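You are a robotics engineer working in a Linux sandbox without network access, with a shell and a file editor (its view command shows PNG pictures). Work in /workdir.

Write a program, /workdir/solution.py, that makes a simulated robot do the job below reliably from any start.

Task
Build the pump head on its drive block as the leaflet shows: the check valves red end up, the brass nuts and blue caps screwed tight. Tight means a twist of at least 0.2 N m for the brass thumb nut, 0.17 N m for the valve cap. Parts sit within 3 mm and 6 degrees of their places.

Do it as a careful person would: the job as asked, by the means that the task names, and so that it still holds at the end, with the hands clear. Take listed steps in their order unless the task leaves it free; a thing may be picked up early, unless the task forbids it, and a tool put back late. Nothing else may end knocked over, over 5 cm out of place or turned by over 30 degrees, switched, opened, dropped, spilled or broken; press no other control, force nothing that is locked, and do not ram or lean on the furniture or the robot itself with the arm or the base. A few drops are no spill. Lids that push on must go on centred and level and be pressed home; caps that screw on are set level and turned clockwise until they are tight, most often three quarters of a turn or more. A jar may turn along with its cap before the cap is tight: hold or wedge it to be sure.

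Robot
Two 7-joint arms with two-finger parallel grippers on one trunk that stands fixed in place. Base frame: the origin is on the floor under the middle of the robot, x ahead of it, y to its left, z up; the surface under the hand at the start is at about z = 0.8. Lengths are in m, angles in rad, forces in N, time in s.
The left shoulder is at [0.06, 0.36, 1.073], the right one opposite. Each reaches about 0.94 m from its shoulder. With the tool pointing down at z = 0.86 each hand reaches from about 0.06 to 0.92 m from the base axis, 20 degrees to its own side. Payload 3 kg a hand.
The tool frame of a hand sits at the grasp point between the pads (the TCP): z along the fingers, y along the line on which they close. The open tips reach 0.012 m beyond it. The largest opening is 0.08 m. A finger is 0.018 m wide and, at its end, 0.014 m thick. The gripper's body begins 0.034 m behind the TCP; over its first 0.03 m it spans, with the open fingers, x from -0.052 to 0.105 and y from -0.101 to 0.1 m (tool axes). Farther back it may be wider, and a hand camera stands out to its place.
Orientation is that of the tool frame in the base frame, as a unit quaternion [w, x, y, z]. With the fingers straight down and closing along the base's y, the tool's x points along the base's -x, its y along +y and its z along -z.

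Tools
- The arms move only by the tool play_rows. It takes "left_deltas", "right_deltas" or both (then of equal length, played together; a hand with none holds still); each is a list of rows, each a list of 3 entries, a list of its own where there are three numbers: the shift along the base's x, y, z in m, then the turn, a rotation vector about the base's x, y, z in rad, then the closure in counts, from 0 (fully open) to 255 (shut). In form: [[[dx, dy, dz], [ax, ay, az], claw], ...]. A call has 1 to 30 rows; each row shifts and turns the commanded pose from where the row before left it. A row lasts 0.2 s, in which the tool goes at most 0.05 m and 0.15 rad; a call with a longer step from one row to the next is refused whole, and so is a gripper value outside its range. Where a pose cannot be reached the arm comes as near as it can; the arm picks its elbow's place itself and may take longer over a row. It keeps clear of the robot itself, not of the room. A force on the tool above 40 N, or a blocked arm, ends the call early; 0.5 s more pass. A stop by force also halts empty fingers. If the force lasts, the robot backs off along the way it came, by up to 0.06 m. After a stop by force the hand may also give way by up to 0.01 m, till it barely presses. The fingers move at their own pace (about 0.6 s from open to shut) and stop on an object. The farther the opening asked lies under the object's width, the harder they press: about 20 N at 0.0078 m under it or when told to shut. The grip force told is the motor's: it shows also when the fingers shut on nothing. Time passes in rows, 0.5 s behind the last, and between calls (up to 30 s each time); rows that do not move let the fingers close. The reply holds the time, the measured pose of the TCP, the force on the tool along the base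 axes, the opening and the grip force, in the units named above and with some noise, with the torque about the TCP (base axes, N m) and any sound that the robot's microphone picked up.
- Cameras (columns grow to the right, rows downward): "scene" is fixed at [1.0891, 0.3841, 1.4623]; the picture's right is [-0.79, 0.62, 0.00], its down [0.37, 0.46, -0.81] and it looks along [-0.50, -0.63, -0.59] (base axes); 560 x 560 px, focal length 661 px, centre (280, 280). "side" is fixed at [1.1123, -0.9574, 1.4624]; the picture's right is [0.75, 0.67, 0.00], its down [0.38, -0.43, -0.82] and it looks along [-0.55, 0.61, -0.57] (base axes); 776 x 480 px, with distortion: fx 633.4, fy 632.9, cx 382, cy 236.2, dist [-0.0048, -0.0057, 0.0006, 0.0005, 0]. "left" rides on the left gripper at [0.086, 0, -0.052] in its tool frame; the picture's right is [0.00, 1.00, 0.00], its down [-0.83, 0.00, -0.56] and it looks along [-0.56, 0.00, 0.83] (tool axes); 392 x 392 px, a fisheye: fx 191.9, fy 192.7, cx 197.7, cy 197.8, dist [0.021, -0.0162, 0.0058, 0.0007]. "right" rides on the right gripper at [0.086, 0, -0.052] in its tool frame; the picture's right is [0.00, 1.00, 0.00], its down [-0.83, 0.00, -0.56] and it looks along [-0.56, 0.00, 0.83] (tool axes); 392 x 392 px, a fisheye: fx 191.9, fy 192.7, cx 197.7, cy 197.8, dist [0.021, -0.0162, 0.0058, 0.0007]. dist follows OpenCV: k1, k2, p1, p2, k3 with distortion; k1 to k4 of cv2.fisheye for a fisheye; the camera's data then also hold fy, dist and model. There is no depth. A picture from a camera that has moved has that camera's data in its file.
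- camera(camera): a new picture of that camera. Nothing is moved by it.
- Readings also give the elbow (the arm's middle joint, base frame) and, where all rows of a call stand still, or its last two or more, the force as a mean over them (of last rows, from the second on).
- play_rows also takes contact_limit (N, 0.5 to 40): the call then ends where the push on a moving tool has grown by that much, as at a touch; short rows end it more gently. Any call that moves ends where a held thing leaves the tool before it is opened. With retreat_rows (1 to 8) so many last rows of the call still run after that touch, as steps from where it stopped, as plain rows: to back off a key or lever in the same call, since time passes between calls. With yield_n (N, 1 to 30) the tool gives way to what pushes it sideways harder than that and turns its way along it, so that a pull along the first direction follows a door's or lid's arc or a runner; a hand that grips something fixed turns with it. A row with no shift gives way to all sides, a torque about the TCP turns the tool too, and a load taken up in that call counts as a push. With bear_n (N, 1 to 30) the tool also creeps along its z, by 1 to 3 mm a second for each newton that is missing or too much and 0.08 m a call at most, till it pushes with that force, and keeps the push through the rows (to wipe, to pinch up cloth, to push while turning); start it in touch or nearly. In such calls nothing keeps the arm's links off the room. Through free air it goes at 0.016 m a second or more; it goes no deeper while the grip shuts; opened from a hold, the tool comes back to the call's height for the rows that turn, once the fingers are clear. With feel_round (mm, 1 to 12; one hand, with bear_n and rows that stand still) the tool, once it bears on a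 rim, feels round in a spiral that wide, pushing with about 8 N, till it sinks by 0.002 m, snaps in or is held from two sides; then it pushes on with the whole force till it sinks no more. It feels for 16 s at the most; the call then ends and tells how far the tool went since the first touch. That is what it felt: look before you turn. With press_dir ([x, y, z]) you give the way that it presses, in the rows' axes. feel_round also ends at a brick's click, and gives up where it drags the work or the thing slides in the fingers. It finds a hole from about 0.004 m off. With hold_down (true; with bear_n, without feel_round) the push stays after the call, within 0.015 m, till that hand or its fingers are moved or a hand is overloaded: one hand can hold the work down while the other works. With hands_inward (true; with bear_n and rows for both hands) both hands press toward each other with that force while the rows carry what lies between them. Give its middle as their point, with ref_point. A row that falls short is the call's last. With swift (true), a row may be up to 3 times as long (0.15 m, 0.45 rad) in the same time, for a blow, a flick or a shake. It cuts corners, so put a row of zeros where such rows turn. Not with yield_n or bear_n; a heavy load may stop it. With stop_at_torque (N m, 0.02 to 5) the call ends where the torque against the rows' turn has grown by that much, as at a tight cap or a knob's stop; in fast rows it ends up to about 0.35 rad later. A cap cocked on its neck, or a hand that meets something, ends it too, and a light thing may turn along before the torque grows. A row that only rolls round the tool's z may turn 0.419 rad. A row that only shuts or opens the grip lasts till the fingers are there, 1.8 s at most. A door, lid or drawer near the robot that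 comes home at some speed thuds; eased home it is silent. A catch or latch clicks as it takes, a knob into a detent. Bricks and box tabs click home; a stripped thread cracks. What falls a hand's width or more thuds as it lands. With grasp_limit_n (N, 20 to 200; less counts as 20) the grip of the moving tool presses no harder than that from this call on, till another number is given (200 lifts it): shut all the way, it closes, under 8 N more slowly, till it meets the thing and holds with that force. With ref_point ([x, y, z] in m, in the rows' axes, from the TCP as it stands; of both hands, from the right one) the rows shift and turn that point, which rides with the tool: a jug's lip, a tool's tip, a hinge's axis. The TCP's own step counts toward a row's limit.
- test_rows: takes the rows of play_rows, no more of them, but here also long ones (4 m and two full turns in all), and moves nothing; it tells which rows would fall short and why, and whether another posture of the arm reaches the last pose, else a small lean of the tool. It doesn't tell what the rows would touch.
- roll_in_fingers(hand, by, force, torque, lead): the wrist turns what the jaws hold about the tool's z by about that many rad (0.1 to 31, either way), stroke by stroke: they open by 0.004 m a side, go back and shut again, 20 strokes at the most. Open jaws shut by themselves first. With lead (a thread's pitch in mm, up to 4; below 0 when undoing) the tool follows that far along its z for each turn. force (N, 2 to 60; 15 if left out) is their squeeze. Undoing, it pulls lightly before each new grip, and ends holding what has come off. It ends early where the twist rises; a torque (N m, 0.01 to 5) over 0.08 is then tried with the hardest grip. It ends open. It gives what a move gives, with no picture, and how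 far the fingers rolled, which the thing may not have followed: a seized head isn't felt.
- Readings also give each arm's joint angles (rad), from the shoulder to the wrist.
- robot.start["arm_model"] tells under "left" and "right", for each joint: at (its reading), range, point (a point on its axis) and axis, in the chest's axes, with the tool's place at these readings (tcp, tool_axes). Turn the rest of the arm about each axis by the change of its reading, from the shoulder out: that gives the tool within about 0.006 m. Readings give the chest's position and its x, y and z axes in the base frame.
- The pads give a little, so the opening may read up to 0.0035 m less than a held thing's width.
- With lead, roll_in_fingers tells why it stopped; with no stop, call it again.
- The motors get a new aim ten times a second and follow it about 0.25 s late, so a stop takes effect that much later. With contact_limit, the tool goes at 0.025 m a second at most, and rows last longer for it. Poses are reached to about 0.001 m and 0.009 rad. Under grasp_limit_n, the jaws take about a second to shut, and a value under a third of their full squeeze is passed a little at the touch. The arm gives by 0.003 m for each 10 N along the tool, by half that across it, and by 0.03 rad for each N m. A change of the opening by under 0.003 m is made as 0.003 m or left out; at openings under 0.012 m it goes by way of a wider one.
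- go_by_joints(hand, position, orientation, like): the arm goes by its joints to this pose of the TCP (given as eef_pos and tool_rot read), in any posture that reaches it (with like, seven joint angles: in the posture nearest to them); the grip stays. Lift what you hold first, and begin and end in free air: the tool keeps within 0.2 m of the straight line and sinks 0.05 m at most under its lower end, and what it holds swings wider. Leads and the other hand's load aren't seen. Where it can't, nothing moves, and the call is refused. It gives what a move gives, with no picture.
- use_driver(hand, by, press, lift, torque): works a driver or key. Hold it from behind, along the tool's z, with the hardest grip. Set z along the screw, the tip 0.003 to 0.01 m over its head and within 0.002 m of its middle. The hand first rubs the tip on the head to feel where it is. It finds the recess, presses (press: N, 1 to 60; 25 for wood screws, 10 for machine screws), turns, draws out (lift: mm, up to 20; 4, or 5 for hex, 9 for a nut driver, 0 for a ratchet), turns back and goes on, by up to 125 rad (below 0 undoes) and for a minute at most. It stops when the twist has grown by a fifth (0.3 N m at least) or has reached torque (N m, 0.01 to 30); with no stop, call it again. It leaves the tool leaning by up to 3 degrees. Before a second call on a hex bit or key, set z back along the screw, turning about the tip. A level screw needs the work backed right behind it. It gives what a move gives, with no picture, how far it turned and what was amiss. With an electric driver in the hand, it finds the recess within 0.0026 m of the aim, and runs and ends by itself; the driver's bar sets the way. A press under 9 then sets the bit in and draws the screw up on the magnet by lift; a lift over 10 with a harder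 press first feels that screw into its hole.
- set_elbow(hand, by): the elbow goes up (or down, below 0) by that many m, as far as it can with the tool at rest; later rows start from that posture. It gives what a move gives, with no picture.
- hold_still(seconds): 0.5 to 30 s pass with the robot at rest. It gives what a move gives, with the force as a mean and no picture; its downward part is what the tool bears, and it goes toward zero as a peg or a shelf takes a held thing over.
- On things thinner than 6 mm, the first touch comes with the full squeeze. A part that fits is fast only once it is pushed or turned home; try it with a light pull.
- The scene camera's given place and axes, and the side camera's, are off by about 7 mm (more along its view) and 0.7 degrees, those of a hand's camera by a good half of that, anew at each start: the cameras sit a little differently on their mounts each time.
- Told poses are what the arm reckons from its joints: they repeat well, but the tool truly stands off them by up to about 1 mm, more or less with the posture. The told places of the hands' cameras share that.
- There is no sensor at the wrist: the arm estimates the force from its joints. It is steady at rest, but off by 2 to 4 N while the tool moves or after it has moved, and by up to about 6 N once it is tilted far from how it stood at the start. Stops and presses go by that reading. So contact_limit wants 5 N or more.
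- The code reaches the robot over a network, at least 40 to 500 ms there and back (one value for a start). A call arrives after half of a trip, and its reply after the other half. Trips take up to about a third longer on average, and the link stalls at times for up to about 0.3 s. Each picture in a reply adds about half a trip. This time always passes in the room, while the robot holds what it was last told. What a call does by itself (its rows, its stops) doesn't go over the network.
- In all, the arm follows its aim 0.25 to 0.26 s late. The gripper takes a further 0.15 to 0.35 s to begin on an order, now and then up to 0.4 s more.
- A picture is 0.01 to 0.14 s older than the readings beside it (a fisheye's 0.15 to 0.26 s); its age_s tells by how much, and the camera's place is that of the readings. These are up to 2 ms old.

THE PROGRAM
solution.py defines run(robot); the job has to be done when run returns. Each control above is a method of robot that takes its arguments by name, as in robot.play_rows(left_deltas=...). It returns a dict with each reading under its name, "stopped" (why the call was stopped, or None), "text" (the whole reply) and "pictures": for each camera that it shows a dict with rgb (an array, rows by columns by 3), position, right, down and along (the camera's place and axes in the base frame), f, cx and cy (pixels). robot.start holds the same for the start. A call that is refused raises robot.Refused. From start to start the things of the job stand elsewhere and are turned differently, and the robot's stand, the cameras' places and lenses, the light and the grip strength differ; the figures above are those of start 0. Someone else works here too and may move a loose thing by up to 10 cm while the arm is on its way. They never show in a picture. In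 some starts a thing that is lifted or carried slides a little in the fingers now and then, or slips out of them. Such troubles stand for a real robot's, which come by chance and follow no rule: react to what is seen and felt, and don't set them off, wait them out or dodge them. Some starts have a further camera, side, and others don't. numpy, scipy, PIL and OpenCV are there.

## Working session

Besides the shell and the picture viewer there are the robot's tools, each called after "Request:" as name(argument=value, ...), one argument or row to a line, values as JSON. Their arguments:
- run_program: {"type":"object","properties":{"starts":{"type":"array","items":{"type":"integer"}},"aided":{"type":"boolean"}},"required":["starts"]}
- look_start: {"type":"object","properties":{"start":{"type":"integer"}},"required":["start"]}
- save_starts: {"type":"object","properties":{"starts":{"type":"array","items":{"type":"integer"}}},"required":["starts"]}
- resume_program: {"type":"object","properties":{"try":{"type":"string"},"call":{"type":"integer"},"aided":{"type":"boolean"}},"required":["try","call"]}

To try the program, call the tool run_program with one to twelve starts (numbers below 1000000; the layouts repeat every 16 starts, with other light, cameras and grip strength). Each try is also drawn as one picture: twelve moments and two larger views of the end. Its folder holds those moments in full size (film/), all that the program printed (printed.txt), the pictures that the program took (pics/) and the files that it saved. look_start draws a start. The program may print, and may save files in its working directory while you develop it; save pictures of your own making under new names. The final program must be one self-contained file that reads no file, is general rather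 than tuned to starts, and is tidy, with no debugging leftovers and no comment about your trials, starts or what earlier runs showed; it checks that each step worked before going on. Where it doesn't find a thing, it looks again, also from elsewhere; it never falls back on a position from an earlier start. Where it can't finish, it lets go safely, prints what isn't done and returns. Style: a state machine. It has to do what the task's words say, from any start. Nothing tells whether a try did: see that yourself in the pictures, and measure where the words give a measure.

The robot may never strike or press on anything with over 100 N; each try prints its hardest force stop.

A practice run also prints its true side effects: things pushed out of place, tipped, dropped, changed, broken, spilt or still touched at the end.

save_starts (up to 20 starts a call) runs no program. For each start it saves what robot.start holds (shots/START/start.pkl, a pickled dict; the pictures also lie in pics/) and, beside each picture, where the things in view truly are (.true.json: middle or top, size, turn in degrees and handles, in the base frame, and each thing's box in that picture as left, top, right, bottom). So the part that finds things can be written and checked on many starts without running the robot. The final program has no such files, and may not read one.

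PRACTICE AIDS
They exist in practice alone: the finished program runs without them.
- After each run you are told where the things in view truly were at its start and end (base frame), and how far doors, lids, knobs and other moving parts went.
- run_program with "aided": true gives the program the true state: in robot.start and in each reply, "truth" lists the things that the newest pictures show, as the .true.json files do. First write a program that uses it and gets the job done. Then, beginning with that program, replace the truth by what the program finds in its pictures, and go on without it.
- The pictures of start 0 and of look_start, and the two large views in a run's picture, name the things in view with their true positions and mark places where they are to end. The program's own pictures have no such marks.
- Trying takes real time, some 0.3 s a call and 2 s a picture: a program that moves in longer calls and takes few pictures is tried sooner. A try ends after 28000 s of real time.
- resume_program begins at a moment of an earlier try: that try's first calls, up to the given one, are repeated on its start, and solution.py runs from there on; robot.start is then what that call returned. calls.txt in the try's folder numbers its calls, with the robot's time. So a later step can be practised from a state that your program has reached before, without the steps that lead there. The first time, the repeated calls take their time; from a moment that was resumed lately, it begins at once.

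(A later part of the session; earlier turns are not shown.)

```bash
cd /workdir && cat src/20_view* src/30_find*
```

```text
# ---------------------------------------------------------------------------- pictures

CAMERA_AT = np.array([0.0865, 0.0, -0.052])
CAMERA_SLANT = 0.597


def finger_boxes(opening):
    """The fingers in the tool frame, as (low corner, high corner)."""
    boxes = []
    for sign in BOTH:
        for wide, inner, outer, z0, z1 in ((0.0092, 0, 0.014, -0.012, 0.012),
                                           (0.0115, 0.003, 0.021, -0.018, -0.008),
                                           (0.0115, 0.003, 0.028, -0.034, -0.018)):
            y0, y1 = sorted(sign * (opening / 2 + y) for y in (inner, outer))
            boxes.append((np.array([-wide, y0, z0]), np.array([wide, y1, z1])))
    return boxes


PALM = (np.array([-0.032, -0.102, -0.1]), np.array([0.032, 0.102, -0.034]))
PALM_SPOTS = np.array([(0.028, y, z) for y in np.linspace(-0.012, 0.012, 9) for z in (-0.052, -0.058)])
# The hue of each paint and its latitude, in degrees, and the chroma from which it counts.
PAINTS = {"red": (2, 8, 22), "orange": (18, 7, 30), "brass": (43, 7, 35), "tan": (37, 9, 14),
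          "cream": (40, 20, 6), "green": (107, 25, 6), "blue": (-136, 20, 22)}


def sample(image, pixels, order=cv2.INTER_LINEAR):
    """The image's values at any array of pixel places."""
    flat = pixels.reshape(-1, 2).astype(np.float32)
    padded = np.zeros((max(1, math.ceil(len(flat) / 512)) * 512, 2), np.float32)
    padded[:len(flat)] = flat
    values = cv2.remap(image, padded.reshape(-1, 512, 2), None, order,
                       borderMode=cv2.BORDER_REPLICATE)
    values = values.reshape(len(padded), -1)[:len(flat)]
    return values.reshape(pixels.shape[:-1] + image.shape[2:])


class Mount:
    """How a hand camera truly sits, against its told place: shift and turn in its own axes."""

    def __init__(self):
        self.error = np.zeros(6)
        self.pose = np.eye(4)
        self.told, self.count = np.eye(4), 0

    def remember(self, told):
        """Averages the camera's told place in the tool frame, for the readings are noisy."""
        self.count += 1
        self.told = nudged(self.told, (told - self.told)[:3, 3] / self.count,
                           turn_between(self.told, told) / self.count)

    def correct(self, step):
        self.error = self.error + step
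        self.pose = frame(self.error[:3], self.error[3:])


class Picture:
    """Pixels, with their colours balanced on the white palm of the hand, and maps made of them."""

    def __init__(self, rgb, palm):
        self.pixels = np.ascontiguousarray(np.asarray(rgb)[..., :3], np.uint8)
        white = np.median(sample(self.pixels, palm), 0) + 1
        self.brightness = white.mean()
        self.gains = (self.brightness / white).astype(np.float32)

    def slopes(self):
        smooth = cv2.GaussianBlur(self.pixels * self.gains, (0, 0), 0.6)
        return [cv2.Scharr(smooth, -1, *way, scale=1 / 32) for way in ((1, 0), (0, 1))]

    @functools.lru_cache(maxsize=40)
    def map(self, kind):
        """The likeness to a paint or, for "edges", the products of the slopes."""
        red, green, blue = cv2.split(self.pixels * self.gains)
        if kind == "edges":
            gx, gy = self.slopes()
            values = cv2.merge([(a * b).sum(-1) for a, b in ((gx, gx), (gx, gy), (gy, gy))])
        elif kind == "white":
            light = cv2.morphologyEx(green, cv2.MORPH_CLOSE, np.ones((5, 5)))
            values = np.clip((light / self.brightness - 0.45) / 0.25, 0, 1)
        else:
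            hue, latitude, least = PAINTS[kind]
            chroma = red - (green + blue) / 2 + 0.866j * (green - blue)
            off = np.angle(chroma * np.exp(-1j * math.radians(hue)), deg=True) / latitude
            power = np.abs(chroma) ** 2
            values = np.exp(-0.5 * off ** 2) * power / (power + least ** 2)
            if kind == "cream":
                values = np.minimum(0.8 * values + 0.5 * self.map("white"), 1)  # strong light bleaches it
        return cv2.GaussianBlur(values.astype(np.float32), (0, 0), 0.7)

    def edge_choices(self, pixels, normals, dark, reach):
        """Edges across each normal, within `reach` pixels: their offsets and their merits."""
        steps = np.arange(-math.ceil(2 * reach) - 1, math.ceil(2 * reach) + 2) / 2
        places = pixels[:, None] + steps[:, None] * normals[:, None]
        gx, gy = (sample(slope, places, cv2.INTER_CUBIC) for slope in self.slopes())
        nx, ny = normals[:, 0, None, None], normals[:, 1, None, None]
        across = gx * nx + gy * ny
        strength = norm(across)
        before, here, after = strength[:, :-2], strength[:, 1:-1], strength[:, 2:]
        peak = (here > before) & (here >= after)
        peak &= ~dark[:, None] | (across.sum(-1)[:, 1:-1] > 0)
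        offsets = steps[1:-1] + peak * 0.25 * (after - before) / np.maximum(
            2 * here - before - after, 1e-6)
        clean = np.maximum(here - 1.2 * norm(gx * ny - gy * nx)[:, 1:-1] - 2.0, 0)
        return offsets, peak * clean / (clean + 8.0)


class View:
    """A picture of a hand camera, with the hand's state and its load when it was taken."""

    def __init__(self, shot, mount, tool, opening, load=None):
        left, _, right = np.linalg.svd(np.array([shot[k] for k in ("right", "down", "along")]).T)
        self.told = frame(shot["position"])
        self.told[:3, :3] = left @ right
        mount.remember(inverse(tool) @ self.told)
        self.mount, self.tool, self.opening = mount, self.told @ inverse(mount.told), opening
        self.load = copy.copy(load)
        self.focal = np.array([shot["f"], shot["fy"]])
        self.centre = np.array([shot["cx"], shot["cy"]])
        self.lens = np.append(np.asarray(shot["dist"])[3::-1], 1.0)
        self.picture = Picture(shot["rgb"], self.project(apply(self.tool, PALM_SPOTS)))

    @property
    def pose(self):
        return self.told @ self.mount.pose

    @property
    def eye(self):
        return self.pose[:3, 3]

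    def in_hand(self):
        """The same view with the tool frame for its world, to look at the load."""
        view = copy.copy(self)
        view.told, view.tool, view.load = inverse(self.tool) @ self.told, np.eye(4), None
        return view

    def project(self, points):
        local = apply(inverse(self.pose), points)
        aside = np.hypot(local[..., 0], local[..., 1]) + 1e-12
        angle = np.arctan2(aside, local[..., 2])
        scale = angle * np.polyval(self.lens, angle * angle) / aside
        return local[..., :2] * scale[..., None] * self.focal + self.centre

    def shows(self, points, margin=3.0):
        """Which points lie in the picture and are not behind the hand or its load."""
        pixels = self.project(points)
        last = np.array(self.picture.pixels.shape[1::-1]) - 1 - margin
        shown = ((pixels > margin) & (pixels < last)).all(1)
        shown &= norm((pixels - self.centre) / self.focal) < 1.04 - margin / self.focal[0]
        into = inverse(self.tool)
        local, eye = apply(into, points[shown]), apply(into, self.eye)
        free = np.ones(len(local), bool)
        for low, high in finger_boxes(self.opening + 0.002) + [PALM]:
            enter, leave = slab(local, eye - local, low - 0.001, high + 0.001)
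            free &= np.maximum(enter.max(1), 0) >= np.minimum(leave.min(1), 1)
        if self.load:
            free &= ~self.load.hides(points[shown], self.eye)
        shown[shown] = free
        return shown


# ---------------------------------------------------------------------------- fitting outlines

ON_BENCH = np.array([0.01, 0.01, 0.0004, 0.002, 0.002, 0.2])
TUMBLED = np.array([0.01, 0.01, 0.002, 0.08, 0.08, 0.2])
MOUNT_SPREAD = np.array([0.004] * 3 + [0.007] * 3)
ARM_SPREAD = np.array([0.0002] * 3 + [0.0007] * 3)
PIXEL_NOISE = 0.6


def in_sight(points, view, blockers, owner):
    """Which points of a thing show in a view, with no other thing before them."""
    shown = view.shows(points)
    for other in blockers:
        if other is not owner:
            shown &= ~other.hides(points, view.eye)
    return shown


class Match:
    """A thing's outline in one view, with the picture's edges near it."""

    def __init__(self, thing, view, blockers, reach):
        eye = view.eye
        points, along, out, dark = thing.shape.outline(apply(inverse(thing.pose), eye))
        points = apply(thing.pose, points)
        shown = in_sight(points, view, blockers, thing)
        points, self.dark, turn = points[shown], dark[shown], thing.pose[:3, :3].T
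        self.pixels = view.project(points)
        slope = (view.project(points[:, None] + 1e-5 * np.eye(3)) - self.pixels[:, None]) / 1e-5
        tangent = np.einsum("ni,nij->nj", along[shown] @ turn, slope)
        normals = unit(tangent[:, ::-1] * [1, -1])
        gain = np.einsum("nij,nj->ni", slope, normals)
        sign = np.where((gain * (out[shown] @ turn)).sum(1) < 0, -1.0, 1.0)[:, None]
        normals, gain = normals * sign, gain * sign
        self.offsets, self.merits = view.picture.edge_choices(self.pixels, normals, self.dark, reach)
        self.by_thing = np.hstack([gain, np.cross(points - thing.middle, gain)])
        axes = view.pose[:3, :3]
        self.by_camera = -np.hstack([gain @ axes, np.cross(points - eye, gain) @ axes])

    def pull(self, moved, blur):
        """Where the edges draw each point, once it has moved so far, and how firmly."""
        near = self.merits * np.exp(-0.5 * ((self.offsets - moved[:, None]) / blur) ** 2)
        total = near.sum(1) + 1e-9
        return (near * self.offsets).sum(1) / total, total / (total + 0.15)


def fit(things, views, spread=ON_BENCH, reach=5.0, blockers=(), calibrate=False, axes=None):
    """Moves the things till their outlines lie on the edges in the views.

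    `spread` tells how far each may plausibly shift and turn, along `axes` (the base's if none).
    With `calibrate` the cameras' mounts are corrected along with them.
    """
    axes = np.kron(np.eye(2), np.eye(3) if axes is None else axes)
    mounts = list(dict.fromkeys(view.mount for view in views)) if calibrate else []
    owners = list(things) + mounts + (list(views) if len(views) > 1 else [])
    slot = {owner: np.arange(6) + 6 * i for i, owner in enumerate(owners)}
    stiffness = np.diag(np.tile(ARM_SPREAD ** -2.0, len(owners)))
    so_far = np.zeros(6 * len(owners))
    for thing in things:
        stiffness[np.ix_(slot[thing], slot[thing])] = axes @ np.diag(spread ** -2.0) @ axes.T
    for mount in mounts:
        stiffness[slot[mount], slot[mount]] = MOUNT_SPREAD ** -2.0
        so_far[slot[mount]] = mount.error
    for span in (reach, max(2.5, reach / 2), 2.0):
        terms = []
        for thing, view in itertools.product(things, views):
            match = Match(thing, view, blockers, span)
            cameras = [owner for owner in (view.mount, view) if owner in slot]
            terms.append((match, np.concatenate([slot[o] for o in [thing] + cameras]),
                          np.hstack([match.by_thing] + [match.by_camera] * len(cameras))))
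        step = np.zeros(len(so_far))
        for blur in np.geomspace(0.6 * span, 0.7, 7):
            normal, force = stiffness.copy(), -stiffness @ so_far
            for match, columns, rows in terms:
                target, weight = match.pull(rows @ step[columns], blur)
                weighted = rows.T * weight / PIXEL_NOISE ** 2
                normal[np.ix_(columns, columns)] += weighted @ rows
                force[columns] += weighted @ target
            step = np.linalg.solve(normal, force)
        for thing in things:
            move = step[slot[thing]]
            thing.pose = nudged(thing.pose, move[:3], move[3:], thing.middle)
        for mount in mounts:
            mount.correct(step[slot[mount]])
        for owner in list(things) + mounts:
            so_far[slot[owner]] += step[slot[owner]]


def support(thing, views, blockers=()):
    """The share of the thing's outline that lies on edges in the views (0 if it hardly shows)."""
    found = []
    for view in views:
        match = Match(thing, view, blockers, 2.0)
        found.append(match.pull(np.zeros(len(match.pixels)), 0.7)[1])
    found = np.concatenate(found) if found else []
    return float(np.mean(found)) if len(found) >= 8 else 0.0


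# ---------------------------------------------------------------------------- finding things

CELL = 0.002
LEVEL = 0.006
WORK_AREA = (np.array([0.24, -0.8]), np.array([1.12, 0.8]))
Mark = namedtuple("Mark", "kind points weights")
Find = namedtuple("Find", "merit thing")


class Chart:
    """Maps of an area from above, at any height over a floor, fused from several views."""
    MESH = 8

    def __init__(self, views, area, blockers=(), floor=BENCH):
        low, high = area
        self.views, self.low, self.blockers, self.floor = views, low, blockers, floor
        self.size = np.ceil((high - low) / CELL / self.MESH).astype(int)
        knots = np.moveaxis(np.indices(self.size), 0, -1) * self.MESH + (self.MESH - 1) / 2
        self.knots = low + knots * CELL
        self.layers = {}

    def sightings(self, height):
        """For each view: the window that it covers, the pixel of each cell there, and its weight."""
        points = np.dstack([self.knots, np.full(self.size, self.floor + height)]).reshape(-1, 3)
        for view in self.views:
            away = norm(points - view.eye)
            weight = (view.eye[2] - self.floor - height) / away ** 3 * view.shows(points) * (away < 0.62)
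            for blocker in self.blockers:
                weight[blocker.hides(points, view.eye, 0.006)] = 0
            weight = np.maximum(weight, 0).reshape(self.size).astype(np.float32)
            x, y, wide, high = cv2.boundingRect((weight > 0).astype(np.uint8))
            if wide:
                window = np.s_[y:y + high, x:x + wide]
                pixels = view.project(points.reshape(*self.size, 3)[window]).astype(np.float32)
                yield (view, np.s_[y * self.MESH:(y + high) * self.MESH, x * self.MESH:(x + wide) * self.MESH],
                       *(cv2.resize(a, None, fx=self.MESH, fy=self.MESH) for a in (pixels, weight[window])))

    def layer(self, kind, level, stride):
        """The likeness to a paint, or the edges as complex numbers at twice their normal's angle."""
        if (kind, level, stride) not in self.layers:
            total = np.zeros(self.size * self.MESH, np.complex64 if kind == "edges" else np.float32)
            weights = np.full(total.shape, 0.5, np.float32)
            for view, window, pixels, weight in self.sightings(level * LEVEL):
                values = cv2.remap(view.picture.map(kind), pixels, None, cv2.INTER_LINEAR)
                if kind == "edges":
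                    uu, uv, vv = cv2.split(values)
                    by_x, by_y = np.gradient(pixels, axis=(0, 1))
                    u, v = np.moveaxis(by_x + 1j * by_y, -1, 0)
                    field = uu * u * u + 2 * uv * u * v + vv * v * v
                    values = field / (np.abs(field) + 1e-6) * (uu + vv) / (uu + vv + 60)
                total[window] += weight * values
                weights[window] += weight
            rows, columns = self.size * self.MESH // stride
            cells = (total / weights)[:rows * stride, :columns * stride]
            self.layers[kind, level, stride] = cells.reshape(rows, stride, columns, stride).mean((1, 3))
        return self.layers[kind, level, stride]

    def peaks(self, marks, turns, stride, count):
        """The places and turns in which marks agree best with the maps, as (score, x, y, turn)."""
        border = math.ceil(max(norm(mark.points[:, :2]).max() for mark in marks) / CELL / stride)
        rows, columns = self.size * self.MESH // stride
        padded = {}

        def shifted(kind, point):
            key = kind, round(point[2] / LEVEL)
            if key not in padded:
                padded[key] = np.pad(self.layer(*key, stride), border)
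            i, j = np.rint(point[:2] / CELL / stride).astype(int) + border
            return padded[key][i:i + rows, j:j + columns]

        best, best_turn = np.zeros((2, rows, columns), np.float32)
        for turn in turns:
            score = np.zeros((rows, columns), np.float32)
            for kind, points, weights in marks:
                weights = np.conj(weights * np.exp(2j * turn)) if kind == "edges" else weights
                for point, weight in zip(apply(upright(0, 0, 0, turn), points), weights.tolist()):
                    score += (weight * shifted(kind, point)).real
            best_turn[score > best] = turn
            best = np.maximum(best, score)
        tops = np.argwhere((best == cv2.dilate(best, np.ones((9, 9)))) & (best > 0.15))
        tops = sorted(tops, key=lambda top: -best[tuple(top)])[:count]
        return [(best[tuple(top)], *(self.low + (top * stride + (stride - 1) / 2) * CELL),
                 best_turn[tuple(top)]) for top in tops]


def thinned(points, most=60):
    return points[np.unique(np.linspace(0, len(points) - 1, most).astype(int))]


def edge_mark(shape, rest):
    """The level outlines of a shape in a resting pose, as they show from above."""
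    points, along, _, _ = shape.outline(apply(inverse(rest), apply(rest, shape.middle) + UP))
    along = along @ rest[:3, :3].T
    kept = thinned(np.flatnonzero(np.abs(along[:, 2]) < 0.3), 90)
    return Mark("edges", apply(rest, points[kept]), -(along[kept] @ [1, 1j, 0]) ** 2 / len(kept))


def top_of(solids, pose):
    return max(apply(pose @ solid.place, solid.cloud())[:, 2].max() for solid in solids)


def shows_paint(shape, pose):
    """Whether a shape has a colour to go by.  A standing piston shows too little of its own."""
    return shape.colour is not None and (shape is not PISTON or pose[2, 2] < 0.8)


def paint_mark(shape, pose):
    """Points within the paint of a shape, as it shows from above, and points close around it."""
    if shape is LEAFLET:
        sheet = grid_of(np.linspace(-0.23, 0.23, 11), (-0.13, -0.1, -0.06, 0, 0.08), [0])
        ahead = np.linspace((-0.19, -0.115, 0), (0.19, -0.115, 0), 9)
        local = np.vstack([apply(shape.painted[0].place, sheet), ahead])
        points, within = apply(pose, local), (np.abs(local[:, 0]) < 0.2) & (local[:, 2] > 0)
    else:
        top, middle = top_of(shape.painted, pose), apply(pose, shape.middle)
        steps = np.arange(-shape.radius - 0.008, shape.radius + 0.008, 0.0015)
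        points = grid_of(middle[0] + steps, middle[1] + steps, [middle[2] - shape.radius])
        local, eye = apply(inverse(pose), points), apply(inverse(pose), middle + 100 * UP)
        within, close, about = (shape.hides(local, eye, grown, shape.painted)
                                for grown in (-0.001, 0.003, 0.006))
        covers = [solid for solid in shape.solids if top_of([solid], pose) > top + 0.02]
        within &= ~shape.hides(local, eye, 0.0, covers)
        kept = np.append(thinned(np.flatnonzero(within), 40),
                         thinned(np.flatnonzero(about & ~close), 30))
        points, within = points[kept], within[kept]
        points[:, 2] = top - 0.004
    return Mark(shape.colour, points, np.where(within, 1 / within.sum(), -0.7 / (~within).sum()))


def best_views(thing, views, blockers):
    """The views that show a thing from nearest by."""
    points = thinned(thing.cloud(), 20)
    worth = {view: in_sight(points, view, blockers, thing).mean() / norm(thing.middle - view.eye)
             for view in views}
    best = sorted(views, key=worth.get, reverse=True)[:8 if thing.shape is LEAFLET else 4]
    return [view for view in best if worth[view] > 0]


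def paint_share(thing, views, blockers):
    """How well a thing's place in the views has its colour, against its surroundings."""
    kind, points, signs = paint_mark(thing.shape, thing.pose)
    total, weights = np.zeros(len(points)), np.full(len(points), 0.3)
    for view in views:
        weight = in_sight(points, view, blockers, thing) / norm(points - view.eye) ** 2
        total += weight * sample(view.picture.map(kind), view.project(points))
        weights += weight
    within = signs > 0
    seen = (weights[within] > 1).mean()
    return max(0.0, total / weights @ np.where(within, signs / max(seen, 0.25), signs))


def rating(thing, views, blockers):
    """From 0 to 1, how well the views show a thing at its pose, by its outline and its colour."""
    edges = support(thing, views, blockers)
    if not shows_paint(thing.shape, thing.pose):
        return edges
    return (edges ** 2 * paint_share(thing, views, blockers)) ** (1 / 3)


def levelled(thing, pose):
    """The pose, slid and turned on its support to where the thing has been measured."""
    middle = apply(pose, thing.shape.middle)
    return nudged(pose, (thing.middle - middle) * [1, 1, 0], turn_between(pose, thing.pose) * UP, middle)


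def try_guess(shape, pose, views, blockers, spread=ON_BENCH, reach=4.0):
    """Refines a guess at a thing's pose on the views, and rates it."""
    thing = Thing(shape, pose)
    views = best_views(thing, views, blockers)
    if views:
        fit([thing], views, spread, reach, blockers)
    if not views or abs((thing.middle - apply(pose, shape.middle))[2]) > 0.0003 + 5 * spread[2]:
        return Find(0.0, thing)
    return Find(rating(thing, views, blockers), thing)


def refined(guess, chart, reach):
    """The find that comes of a guess: flat on the chart's floor, or else leaning on something."""
    flat = abs(math.sin(2 * guess.tilt)) < 0.01
    merit, thing = try_guess(guess.shape, guess.pose, chart.views, chart.blockers,
                             ON_BENCH if flat else TUMBLED, reach)
    if flat:
        return Find(merit, Thing(guess.shape, levelled(thing, guess.pose)))
    gap = thing.floor - chart.floor
    return Find(0.9 * merit * (gap > -0.0025), thing.resting(thing.tilt, chart.floor + max(gap, 0.0)))


def spot(shape, chart, count, tilt=0.0, reach=4.0, admit=lambda thing: True):
    """The likeliest places of a shape at a tilt on the chart's floor, each refined and rated."""
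    standing = tilt in (0.0, OVERTURNED)
    rest = shape.laid(tilt) if tilt else np.eye(4)
    marks = [edge_mark(shape, rest)] + ([paint_mark(shape, rest)] if shows_paint(shape, rest) else [])
    extent = norm(marks[0].points[:, :2]).max()
    stride = 1 + int(extent / 0.06)
    circle = math.pi if standing and shape is not LEAFLET else math.tau
    steps = 1 if standing and shape.is_round else math.ceil(circle * extent / (1.5 * stride * CELL))
    peaks = ((score, upright(x, y, chart.floor, turn))
             for score, x, y, turn in chart.peaks(marks, np.arange(steps) * circle / steps, stride, 8 * count))
    finds = []
    for score, place in itertools.islice((peak for peak in peaks if admit(Thing(shape, peak[1] @ rest))), count):
        for about in (0,) if standing else (0, math.pi):
            merit, thing = refined(Thing(shape, place @ upright(0, 0, 0, about) @ rest), chart, reach)
            if admit(thing):
                finds.append(Find((merit ** 3 * score / len(marks)) ** 0.25, thing))
    return finds


def ranked(finds):
    return sorted(finds, key=lambda find: -find.merit)
```

```bash
cd /workdir && cat src/35_scene* && cat src/50_plan*
```

```text
# ---------------------------------------------------------------------------- what is known

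STOCK = {PISTON_HOLDER: 1, VALVE_HOLDER: 1, PLATE: 1, HEAD: 1, CAP: 2, NUT: 2, LINK: 1, SEAL: 2,
         VALVE: 2, PISTON: 2}
POCKETS = {PISTON: (PISTON_HOLDER, (-0.075, -0.03, 0.03, 0.075)),
           VALVE: (VALVE_HOLDER, (-0.02, 0.02))}
POCKET_FLOOR = 0.006
FLAT_ON_BENCH = np.array([0.01, 0.01, 0.00001, 0.0001, 0.0001, 0.2])
CLOSE_UP = np.array([0.003, 0.003, 0.0005, 0.002, 0.002, 0.05])
SEEN = 0.42  # the rating from which a thing counts as seen
NOTHING = np.zeros((0, 3))


def overlap(a, b):
    """Whether two things claim the same room: the core of the smaller lies within the larger."""
    small, large = sorted((a, b), key=lambda thing: thing.shape.radius)
    if norm(small.middle - large.middle) > small.shape.radius + large.shape.radius:
        return False
    spokes = thinned(small.cloud()) - small.middle
    return large.contains(small.middle + np.vstack([0.2 * spokes, 0.6 * spokes])).any()


def around(point, distance):
    return point[:2] - distance, point[:2] + distance


def within(area, point, margin=0.0):
    return (area[0] - margin < point[:2]).all() and (point[:2] < area[1] + margin).all()


def find_leaflet(views, area):
    finds = ranked(Find(support(thing, best_views(thing, views, [])), thing)
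                   for _, thing in spot(LEAFLET, Chart(views, area), 5, reach=10))
    note("leaflet", finds)
    if not finds or finds[0].merit < 0.55:
        raise Trouble("the leaflet is not to be seen")
    return finds[0].thing


class Scene:
    """The things that have been found, with their poses."""

    def __init__(self):
        self.things = []
        self.astray = set()  # the kinds of which one has been lost from sight
        self.illusions = []  # finds that did not bear a closer look

    def all_of(self, shape):
        return [thing for thing in self.things if thing.shape is shape]

    @property
    def block(self):
        return self.all_of(BLOCK)[0]

    @property
    def leaflet(self):
        return self.all_of(LEAFLET)[0]

    def missing(self):
        return [shape for shape in STOCK if len(self.all_of(shape)) < STOCK[shape]]

    def others(self, *things):
        return [thing for thing in self.things if thing not in things and not thing.held]

    def forget(self, thing):
        self.things.remove(thing)
        self.astray.add(thing.shape)

    def cloud(self, *but):
        return np.vstack([NOTHING] + [thing.cloud() for thing in self.others(*but)])

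    def move(self, thing, pose):
        """Notes a new pose.  The fitted parts go along with the block."""
        for part in self.things:
            if part.fitted and thing.shape is BLOCK:
                part.pose = pose @ inverse(thing.pose) @ part.pose
        thing.pose = pose

    def measure(self, thing, views, spread=CLOSE_UP):
        """Refines a thing's pose.  Tells whether the views show it there."""
        shifts = [0 * UP] + [0.004 * way for way in heading(np.arange(6)) if spread[0] > 0.002]
        merit, found = ranked(try_guess(thing.shape, nudged(thing.pose, shift), views, self.others(thing), spread, 5.0)
                              for shift in shifts)[0]
        note("measure", thing, found, merit, views)
        if merit > SEEN:
            self.move(thing, levelled(found, thing.pose))
        return merit > SEEN

    def calibrate(self, block, views):
        """Corrects the cameras' mounts on the block.  Tells whether the views then agree."""
        before = {view.mount: view.mount.error for view in views}
        trial = Thing(BLOCK, upright(*block.pose[:2, 3], BENCH, yaw_of(block.pose)))
        for reach in (9, 4):
            fit([trial], views, FLAT_ON_BENCH, reach, self.others(block), calibrate=True)
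        merit = rating(trial, views, self.others(block))
        note("calibrate", merit, trial, views)
        if merit > SEEN:
            self.move(block, trial.pose)
        else:
            for mount, error in before.items():
                mount.correct(error - mount.error)
        return merit > SEEN

    def find_landmarks(self, views):
        """Finds the block and the leaflet, and roughly calibrates the cameras."""
        self.things = []
        finds = ranked(spot(BLOCK, Chart(views, WORK_AREA), 3, reach=8))
        block = next((thing for _, thing in finds if self.calibrate(thing, views)), None)
        if block is None:
            raise Trouble("the drive block is not to be seen")
        self.things = [block, find_leaflet(views, WORK_AREA)]

    def follow_block(self, views):
        """Finds the block again, near where it was."""
        block, before = self.block, self.block.pose
        finds = ranked(spot(BLOCK, Chart(views, around(block.middle, 0.25)), 3, reach=6))
        note("block", finds)
        for _, found in finds:
            turned = found.pose[:3, 0] @ before[:3, 0] < 0
            self.move(block, found.pose @ upright(0, 0, 0, math.pi * turned))
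            if self.measure(block, views):
                return
        self.move(block, before)

    def check_stock(self, views, area):
        """Follows the block if it has been moved, and forgets loose things that are gone."""
        for thing in self.others(self.leaflet):
            if thing.fitted or not within(area, thing.middle) or not best_views(thing, views, self.others()):
                continue
            if self.measure(thing, views):
                continue
            if thing.shape is BLOCK:
                self.follow_block(views)
            else:
                self.forget(thing)

    def in_pockets(self, shape, views):
        holder, pockets = POCKETS.get(shape, (None, ()))
        for thing, x in itertools.product(self.all_of(holder), pockets):
            guess = thing.pose @ frame((x, 0, POCKET_FLOOR))
            merit, found = try_guess(shape, guess, views, self.others(), CLOSE_UP)
            yield Find(merit, Thing(shape, levelled(found, guess)))

    def plausible(self, thing):
        """Whether a thing would be free of the others, and borne by the bench or by one of them."""
        others, points = self.others(), thing.cloud()
        under = points[points[:, 2] < thing.floor + 0.002] - 0.004 * UP
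        return not any(overlap(thing, other) for other in others) and (
            thing.floor < BENCH + 0.005 or any(other.contains(under).any() for other in others))

    def charts_for_falls(self, views, area):
        """Charts of the bench and of the flat tops on it, wherever a falling part can land."""
        yield Chart(views, area, [self.leaflet])
        for thing in self.others(self.leaflet):
            if thing.tilt < 0.1 and within(area, thing.middle, thing.shape.radius):
                for box in (solid for solid in thing.shape.solids if isinstance(solid, Box)):
                    points = apply(thing.pose, box.cloud())
                    low, high = points.min(0), points.max(0)
                    yield Chart(views, (low[:2] - 0.04, high[:2] + 0.04), [self.leaflet], high[2])

    def take_stock(self, views, area):
        """Looks in the views for what is missing, the larger things first."""
        bench = Chart(views, area, [self.block, self.leaflet])
        for shape in self.missing():
            fell = shape in self.astray and len(shape.tilts) > 1
            charts = self.charts_for_falls(views, area) if fell else [bench]
            finds = [find for chart in charts for tilt in (shape.tilts if fell else [0.0])
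                     for find in spot(shape, chart, STOCK[shape] + 2, tilt, admit=self.plausible)]
            finds = ranked(self.discounted(*find) for find in [*finds, *self.in_pockets(shape, views)])
            note("stock", shape, finds)
            for merit, found in finds:
                known = self.all_of(shape)
                if merit > SEEN and len(known) < STOCK[shape] and not any(
                        overlap(found, thing) for thing in known):
                    found.doubtful = fell
                    self.things.append(found)

    def discounted(self, merit, thing):
        doubts = sum(other.shape is thing.shape and overlap(other, thing) for other in self.illusions)
        return Find(merit * 0.75 ** doubts, thing)

# ---------------------------------------------------------------------------- planning

# How each kind of part is gripped and fitted, in the leaflet's order.  `width` lies between the
# pads and `grip` is the height of the grasp point over the part's foot.  The finger tips can
# press on it at the height `top`, standing `tips` apart.  `places` lie along the block, on the
# `base` part.  The foot meets the base at the height `entry`, slides in as far as `stop` and
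# ends at `seat`; a threaded part gets there along its `pitch`, and has to take a `twist`.
Fitting = namedtuple("Fitting", "shape width grip top tips places base entry stop seat pitch twist",
                     defaults=(0, 0))
BORES, STUDS = (-BORE_X, BORE_X), (-STUD_X, STUD_X)
FITTINGS = (
    Fitting(PISTON, 0.0138, 0.037, 0.066, 0.0, BORES, BLOCK, 0.05, 0.036, 0.026),
    Fitting(PLATE, 0.032, 0.022, 0.018, 0.013, (0,), BLOCK, 0.105, 0.0525, 0.05),
    Fitting(SEAL, 0.0138, 0.0138, 0.0088, 0.008, BORES, PLATE, 0.092, 0.069, 0.068),
    Fitting(HEAD, 0.032, 0.022, 0.028, 0.013, (0,), BLOCK, 0.105, 0.068, 0.068),
    Fitting(NUT, 0.0256, 0.016, 0.017, 0.016, STUDS, BLOCK, 0.105, 0.1018, 0.096, 0.001, 0.2),
    Fitting(VALVE, 0.0098, 0.026, 0.024, 0.0, BORES, HEAD, 0.11, 0.098, 0.096),
    Fitting(CAP, 0.0226, 0.024, 0.026, 0.013, BORES, HEAD, 0.12, 0.1084, 0.104, 0.0015, 0.17),
    Fitting(LINK, 0.063, 0.025, 0.0248, 0.055, (0,), HEAD, 0.13, 0.127, 0.122))
# From what tilt off a resting pose, and from what height, a part that is let go settles in it.
LEEWAY = {PISTON: (0.16, 0.002), PLATE: (0.93, 0.02), SEAL: (0.6, 0.01), HEAD: (0.6, 0.032),
          NUT: (0.4, 0.008), VALVE: (0.2, 0.003), CAP: (0.35, 0.004), LINK: (0.09, 0.002)}
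LEANS = (0.0, 0.2, -0.2, 0.35, -0.35, 0.48, -0.48, -0.53, 0.58, -0.58, 0.7, 0.8, 0.9)
OFF_CENTRE = {PLATE: (0, 0.008, 0.02, 0.035), HEAD: (0, 0.006, 0.012)}  # where else pads may take them
MOST_LEAN = 1.42
LEANING = tuple((lean, 0.0) for lean in LEANS)
SLANTS = tuple(itertools.product(LEANS, (0.0, 0.12, -0.12, 0.24, -0.24)))
PLUMB, NEAR_PLUMB = ((0.0, 0.0),), ((0.0, 0.0), (0.2, 0.0), (-0.2, 0.0))
ALL_ROUND = np.arange(24) * math.tau / 24
PLAY = 0.017  # how much wider than a part the fingers open
SNUG_PLAY = 0.007
PAD = 0.007  # how far beyond the grasp point the pads take hold
TIPS = 0.012  # how far the finger tips reach beyond it
SKIM = 0.0018  # how close the hand may come to what a part rests on
PLUG_WIDTH, ROD_WIDTH = 0.013, 0.005
PINCH_OPENING = 0.05
STROKE = 3.0  # the most that the wrist turns in one go

Grasp = namedtuple("Grasp", "cost arm stance hold width opening")
Spot = namedtuple("Spot", "pose stance")  # where a part comes to rest, and where the hand lets go


def near(cloud, point, distance):
    return cloud[norm(cloud[:, :2] - point[:2]) < distance]


def turns_of(part):
    """The turns about its axis that leave a part looking the same."""
    if abs(part.pose[2, 2]) < 0.99:
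        return np.zeros(1)
    return ALL_ROUND if part.shape.is_round else np.array([0, math.pi])


def no_worse(part):
    """The tilts at which a part may be laid down, the most upright first."""
    return [tilt for tilt in (0.0, LYING, OVERTURNED) if tilt < part.tilt + 0.4]


def over_floor(stance, opening, floor=BENCH):
    """The stance, raised if the hand would otherwise touch the floor."""
    return raised(stance, max(0.0, floor + SKIM - hand_floor(stance, opening)))


def handles(fitting, tilt):
    """Where a part can be gripped: the pads' middle, the line on which they close, and the width."""
    shape, width, level = fitting.shape, fitting.width, fitting.grip - PAD
    lines = heading(ALL_ROUND)
    if shape is LINK:
        yield from (((0, 0, z), line, width) for z in (level, level + 0.004) for line in lines[::12])
        yield from (((x, 0, level), line, PLUG_WIDTH) for x in BORES for line in lines)
        return
    across = [(shape.height - level if tilt > 2.8 else level, width)]
    if shape is PISTON and tilt > 0.6:
        across += [(0.012, width), (0.056, ROD_WIDTH)]
    yield from (((0, 0, z), line, wide) for z, wide in across
                for line in (lines if shape.is_round else lines[6::12]))
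    length = shape.height if shape.is_round else shape.solids[0].high[2]
    yield from (((0, 0, length / 2), sign * UP, length) for sign in BOTH)


def grasps(arm, part, fitting, slants, snug=False):
    """The ways in which an arm can reach for a part and grip it, the plainest first.

    A grasp that is rolled tips the part as the pads close on it.  For a `snug` one the fingers
    open less widely, and may take the part with one side of their pads.
    """
    easy, floor, lying = arm.easy_yaw(part.middle), part.floor, abs(part.pose[2, 2]) < 0.8
    offsets = OFF_CENTRE.get(part.shape, (0, 0.003, 0.006) if snug else (0,))
    offsets = {sign * offset for offset in offsets for sign in BOTH}
    options = []
    for point, line, width in handles(fitting, part.tilt):
        line = part.pose[:3, :3] @ line
        if abs(line[2]) < 0.1:
            yaw = math.atan2(line[1], line[0]) + math.pi / 2
            cost = 15 * math.dist(point, (0, 0, fitting.grip - PAD)) + 0.08 * abs(wrap(yaw - easy))
            options += [(cost + 15 * abs(offset) + max(lean, -1.5 * lean) + 5 * abs(roll),
                         point, offset, yaw, lean, roll, width) for lean, roll in slants for offset in offsets]
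    for cost, point, offset, yaw, lean, roll, width in sorted(options):
        point = apply(part.pose, point) + offset * heading(yaw)
        opening = min(width + (SNUG_PLAY if snug else PLAY), FULL_OPENING)
        stance = over_floor(backed(stance_at(point, yaw, lean, roll), PAD), opening, floor)
        tool = pose_of(stance)
        tips = apply(tool, [(x, 0, TIPS) for x in (-0.009, 0.009)])[:, 2].min()
        if tips < (point[2] - 0.002 if lying else floor + part.shape.height - 0.004):
            if roll:
                tool = nudged(tool, turn=-roll * tool[:3, 0], about=apply(tool, (0, 0, PAD)))
            yield Grasp(cost, arm, stance, inverse(tool) @ part.pose, width, opening)


def is_free(grasp, cloud, gap):
    """Whether the arm can come down into a grasp, with so much to spare."""
    arm, stance = grasp.arm, grasp.stance
    if arm.spare_reach(stance) < gap or arm.spare_reach(raised(stance, 0.07)) < gap:
        return False
    cloud = cloud[cloud[:, 2] > hand_floor(stance, grasp.opening) - SKIM + 0.0005]
    return all(arm.room(raised(stance, by), cloud, grasp.opening, False) > gap
               for by in (0, 0.02, 0.04, 0.06))


def way_to_lay(shape, grasp, tilt, care=1.0):
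    """How to tip a gripped part and let it go on the bench, for it to settle at a tilt.

    Only the share `care` of the part's leeway is used.  Returns a Spot, or None.
    """
    tool = pose_of(grasp.stance)
    part = Thing(shape, tool @ grasp.hold)
    hinges = [unit(np.cross(UP, part.pose[:3, 2]))]
    if part.tilt > 2.8:
        hinges = [sign * (tool[:3, 1] if shape.is_round else part.pose[:3, 0]) for sign in BOTH]
    slack, fall = care * np.array(LEEWAY[shape])
    whole = tilt - part.tilt
    angles = whole - math.copysign(1, whole) * np.linspace(0, min(slack, abs(whole)), 12)
    turns = Rotation.from_rotvec([angle * hinge for angle in angles for hinge in hinges])
    ups = turns.inv().apply(UP).T
    lowest = (part.cloud() @ ups).min(0)
    drops = lowest + SKIM - (apply(tool, hand_corners(grasp.opening)) @ ups).min(0)
    for best in np.flatnonzero((drops < fall) & (tool[:3, 2] @ ups < -math.cos(MOST_LEAN)))[:1]:
        move = nudged(np.eye(4), turn=turns[best].as_rotvec(), about=part.middle * [1, 1, 0])
        move[2, 3] = BENCH + max(drops[best], 0.0) - lowest[best]
        return Spot(Thing(shape, move @ part.pose).resting(tilt).pose, stance_of(move @ tool))
    return None


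def placings(arm, part, hold, cloud, opening, rise, yaw, gap=0.002):
    """The turns about its axis in which a held part can be put at its pose, those near `yaw` first."""
    stances = {turn: stance_of(part.pose @ upright(0, 0, 0, turn) @ inverse(hold)) for turn in turns_of(part)}
    for turn in sorted(stances, key=lambda t: abs(wrap(stances[t][3] - yaw))):
        way = [raised(stances[turn], by) for by in (0, rise / 3, rise)]
        if (all(arm.spare_reach(stance) > gap for stance in way)
                and all(arm.room(stance, cloud, opening, False) > gap for stance in way)):
            yield turn


def side_gap(shape, pose, cloud):
    """The room around a shape that rests on the bench."""
    into = inverse(upright(*pose[:3, 3], yaw_of(pose)))
    own = apply(into @ pose, shape.cloud)[:, :2]
    return box_gap(apply(into, cloud)[:, :2], own.min(0), own.max(0)).min(initial=1.0)


def free_spots(part, builder, cloud, room):
    """Poses on the bench to which a part can be shifted and turned, in the builder's reach.

    The nearest come first, as far as they have `room` around them.
    """
    spots = grid_of(np.arange(0.44, 0.84, 0.02), np.arange(-0.6, 0.61, 0.02), [part.middle[2]])
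    away = norm((spots - builder.shoulder)[:, :2])
    spots = spots[(away > 0.42) & (away < 0.77)]
    gaps = KDTree(cloud[:, :2]).query(spots[:, :2])[0]
    order = np.argsort(norm(spots - part.middle) + 2 * np.maximum(room - gaps, 0))
    count = {1: 12, 2: 6}.get(len(turns_of(part)), 1)
    turns = [(-1) ** k * ((k + 1) // 2) * math.pi / 6 for k in range(count)]
    for spot in spots[order][gaps[order] > 0.04]:
        for turn in turns:
            pose = nudged(part.pose, spot - part.middle, turn * UP, part.middle)
            if side_gap(part.shape, pose, near(cloud, spot, 0.15)) > 0.025:
                yield pose


def clear_sector(arm, stance, sink, cloud, opening):
    """The headings between which the hand can turn on the spot while it sinks by so much."""
    def clear(yaw):
        turned = stance_at(stance[:3], yaw)
        return all(arm.spare_reach(s) > 0.001 and arm.room(s, cloud, opening, False) > 0.0015
                   for s in (turned, raised(turned, -sink)))

    low, high = ([stance[3], *itertools.takewhile(clear, stance[3] + sign * ALL_ROUND[1:])][-1]
                 for sign in BOTH)
    easy = stance[3] + wrap(arm.easy_yaw(stance[:3]) - stance[3])
    middle = min(max(easy, low + STROKE / 2), high - STROKE / 2)
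    return max(low, middle - STROKE / 2), min(high, middle + STROKE / 2)


def touching(arm, point):
    """The least leaning stance in which the shut finger tips touch a point from above."""
    outward = bearing(arm.shoulder, point)
    for lean in np.arange(0.3, 0.91, 0.05):
        stance = stance_at(point - 0.002 * heading(outward) + 0.015 * UP, outward, lean)
        if min(arm.spare_reach(raised(stance, by)) for by in (-0.004, 0.06)) > 0.002:
            return stance
    return None


def drag_way(arm, part, cloud):
    """The stances that draw a part toward the arm by its top, so that nothing is in the way."""
    body = part.shape.solids[0]
    points = apply(part.pose @ body.place, body.cloud())
    top = np.append(points.mean(0)[:2], points[:, 2].max())
    inward = bearing(top, arm.shoulder)
    for length, beyond, turn in grid_of((0.09, 0.07, 0.05), (0.008, 0), (0, 0.3, -0.3, 0.6, -0.6)):
        shifts = np.linspace(0, length, 10)[:, None] * heading(inward + turn)
        way = [touching(arm, top - beyond * heading(inward) + shift) for shift in shifts]
        if all(stance is not None and arm.room(stance, cloud, 0.0) > 0.004
               and side_gap(part.shape, nudged(part.pose, shift), cloud) > 0.012
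               for stance, shift in zip(way, shifts)):
            return way
    raise Trouble(f"the {part.shape.name} cannot be drawn nearer")


def leaflet_track(home, offset):
    """The leaflet's pose when slid outward by so much: square to the bench, along its near edge."""
    share = min(1.0, offset / 0.2)
    askew = wrap(2 * yaw_of(home) - math.pi) / 2
    return nudged(home, (-0.05 * share, math.copysign(offset, home[1, 3]), 0), -share * askew * UP)


def leaflet_way(arm, leaflet, home, offset, cloud):
    """The stances in which a hand that pinches the leaflet's inner edge slides it to an offset."""
    sheet = LEAFLET.solids[0]
    inner = -math.copysign(1, home[1, 0] * home[1, 3])
    offsets = np.linspace(abs(leaflet.pose[1, 3] - home[1, 3]), offset, 21)
    poses = [leaflet.pose] + [leaflet_track(home, by) for by in offsets[1:]]
    for slant, up, flip in grid_of((0.35, 0.5, 0.15), (-0.02, 0.01, -0.05, 0.04, 0.07), (1, -1)):
        fingers, closing = np.array([-inner * math.cos(slant), -math.sin(slant), 0]), flip * inner * UP
        pinch = frame((inner * (sheet.high[0] - 0.008), up, sheet.low[2] / 2))
        pinch[:3, :3] = np.column_stack([np.cross(closing, fingers), closing, fingers])
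        way = [stance_of(pose @ sheet.place @ pinch) for pose in poses]
        if all(arm.spare_reach(stance) > 0.004 and arm.room(stance, cloud, PINCH_OPENING) > 0.012
               and hand_floor(stance, PINCH_OPENING) > BENCH + 0.012
               for stance in way + [backed(way[0], 0.05), backed(way[-1], 0.05)]):
            return way
    raise Trouble("the leaflet cannot be slid along")
```

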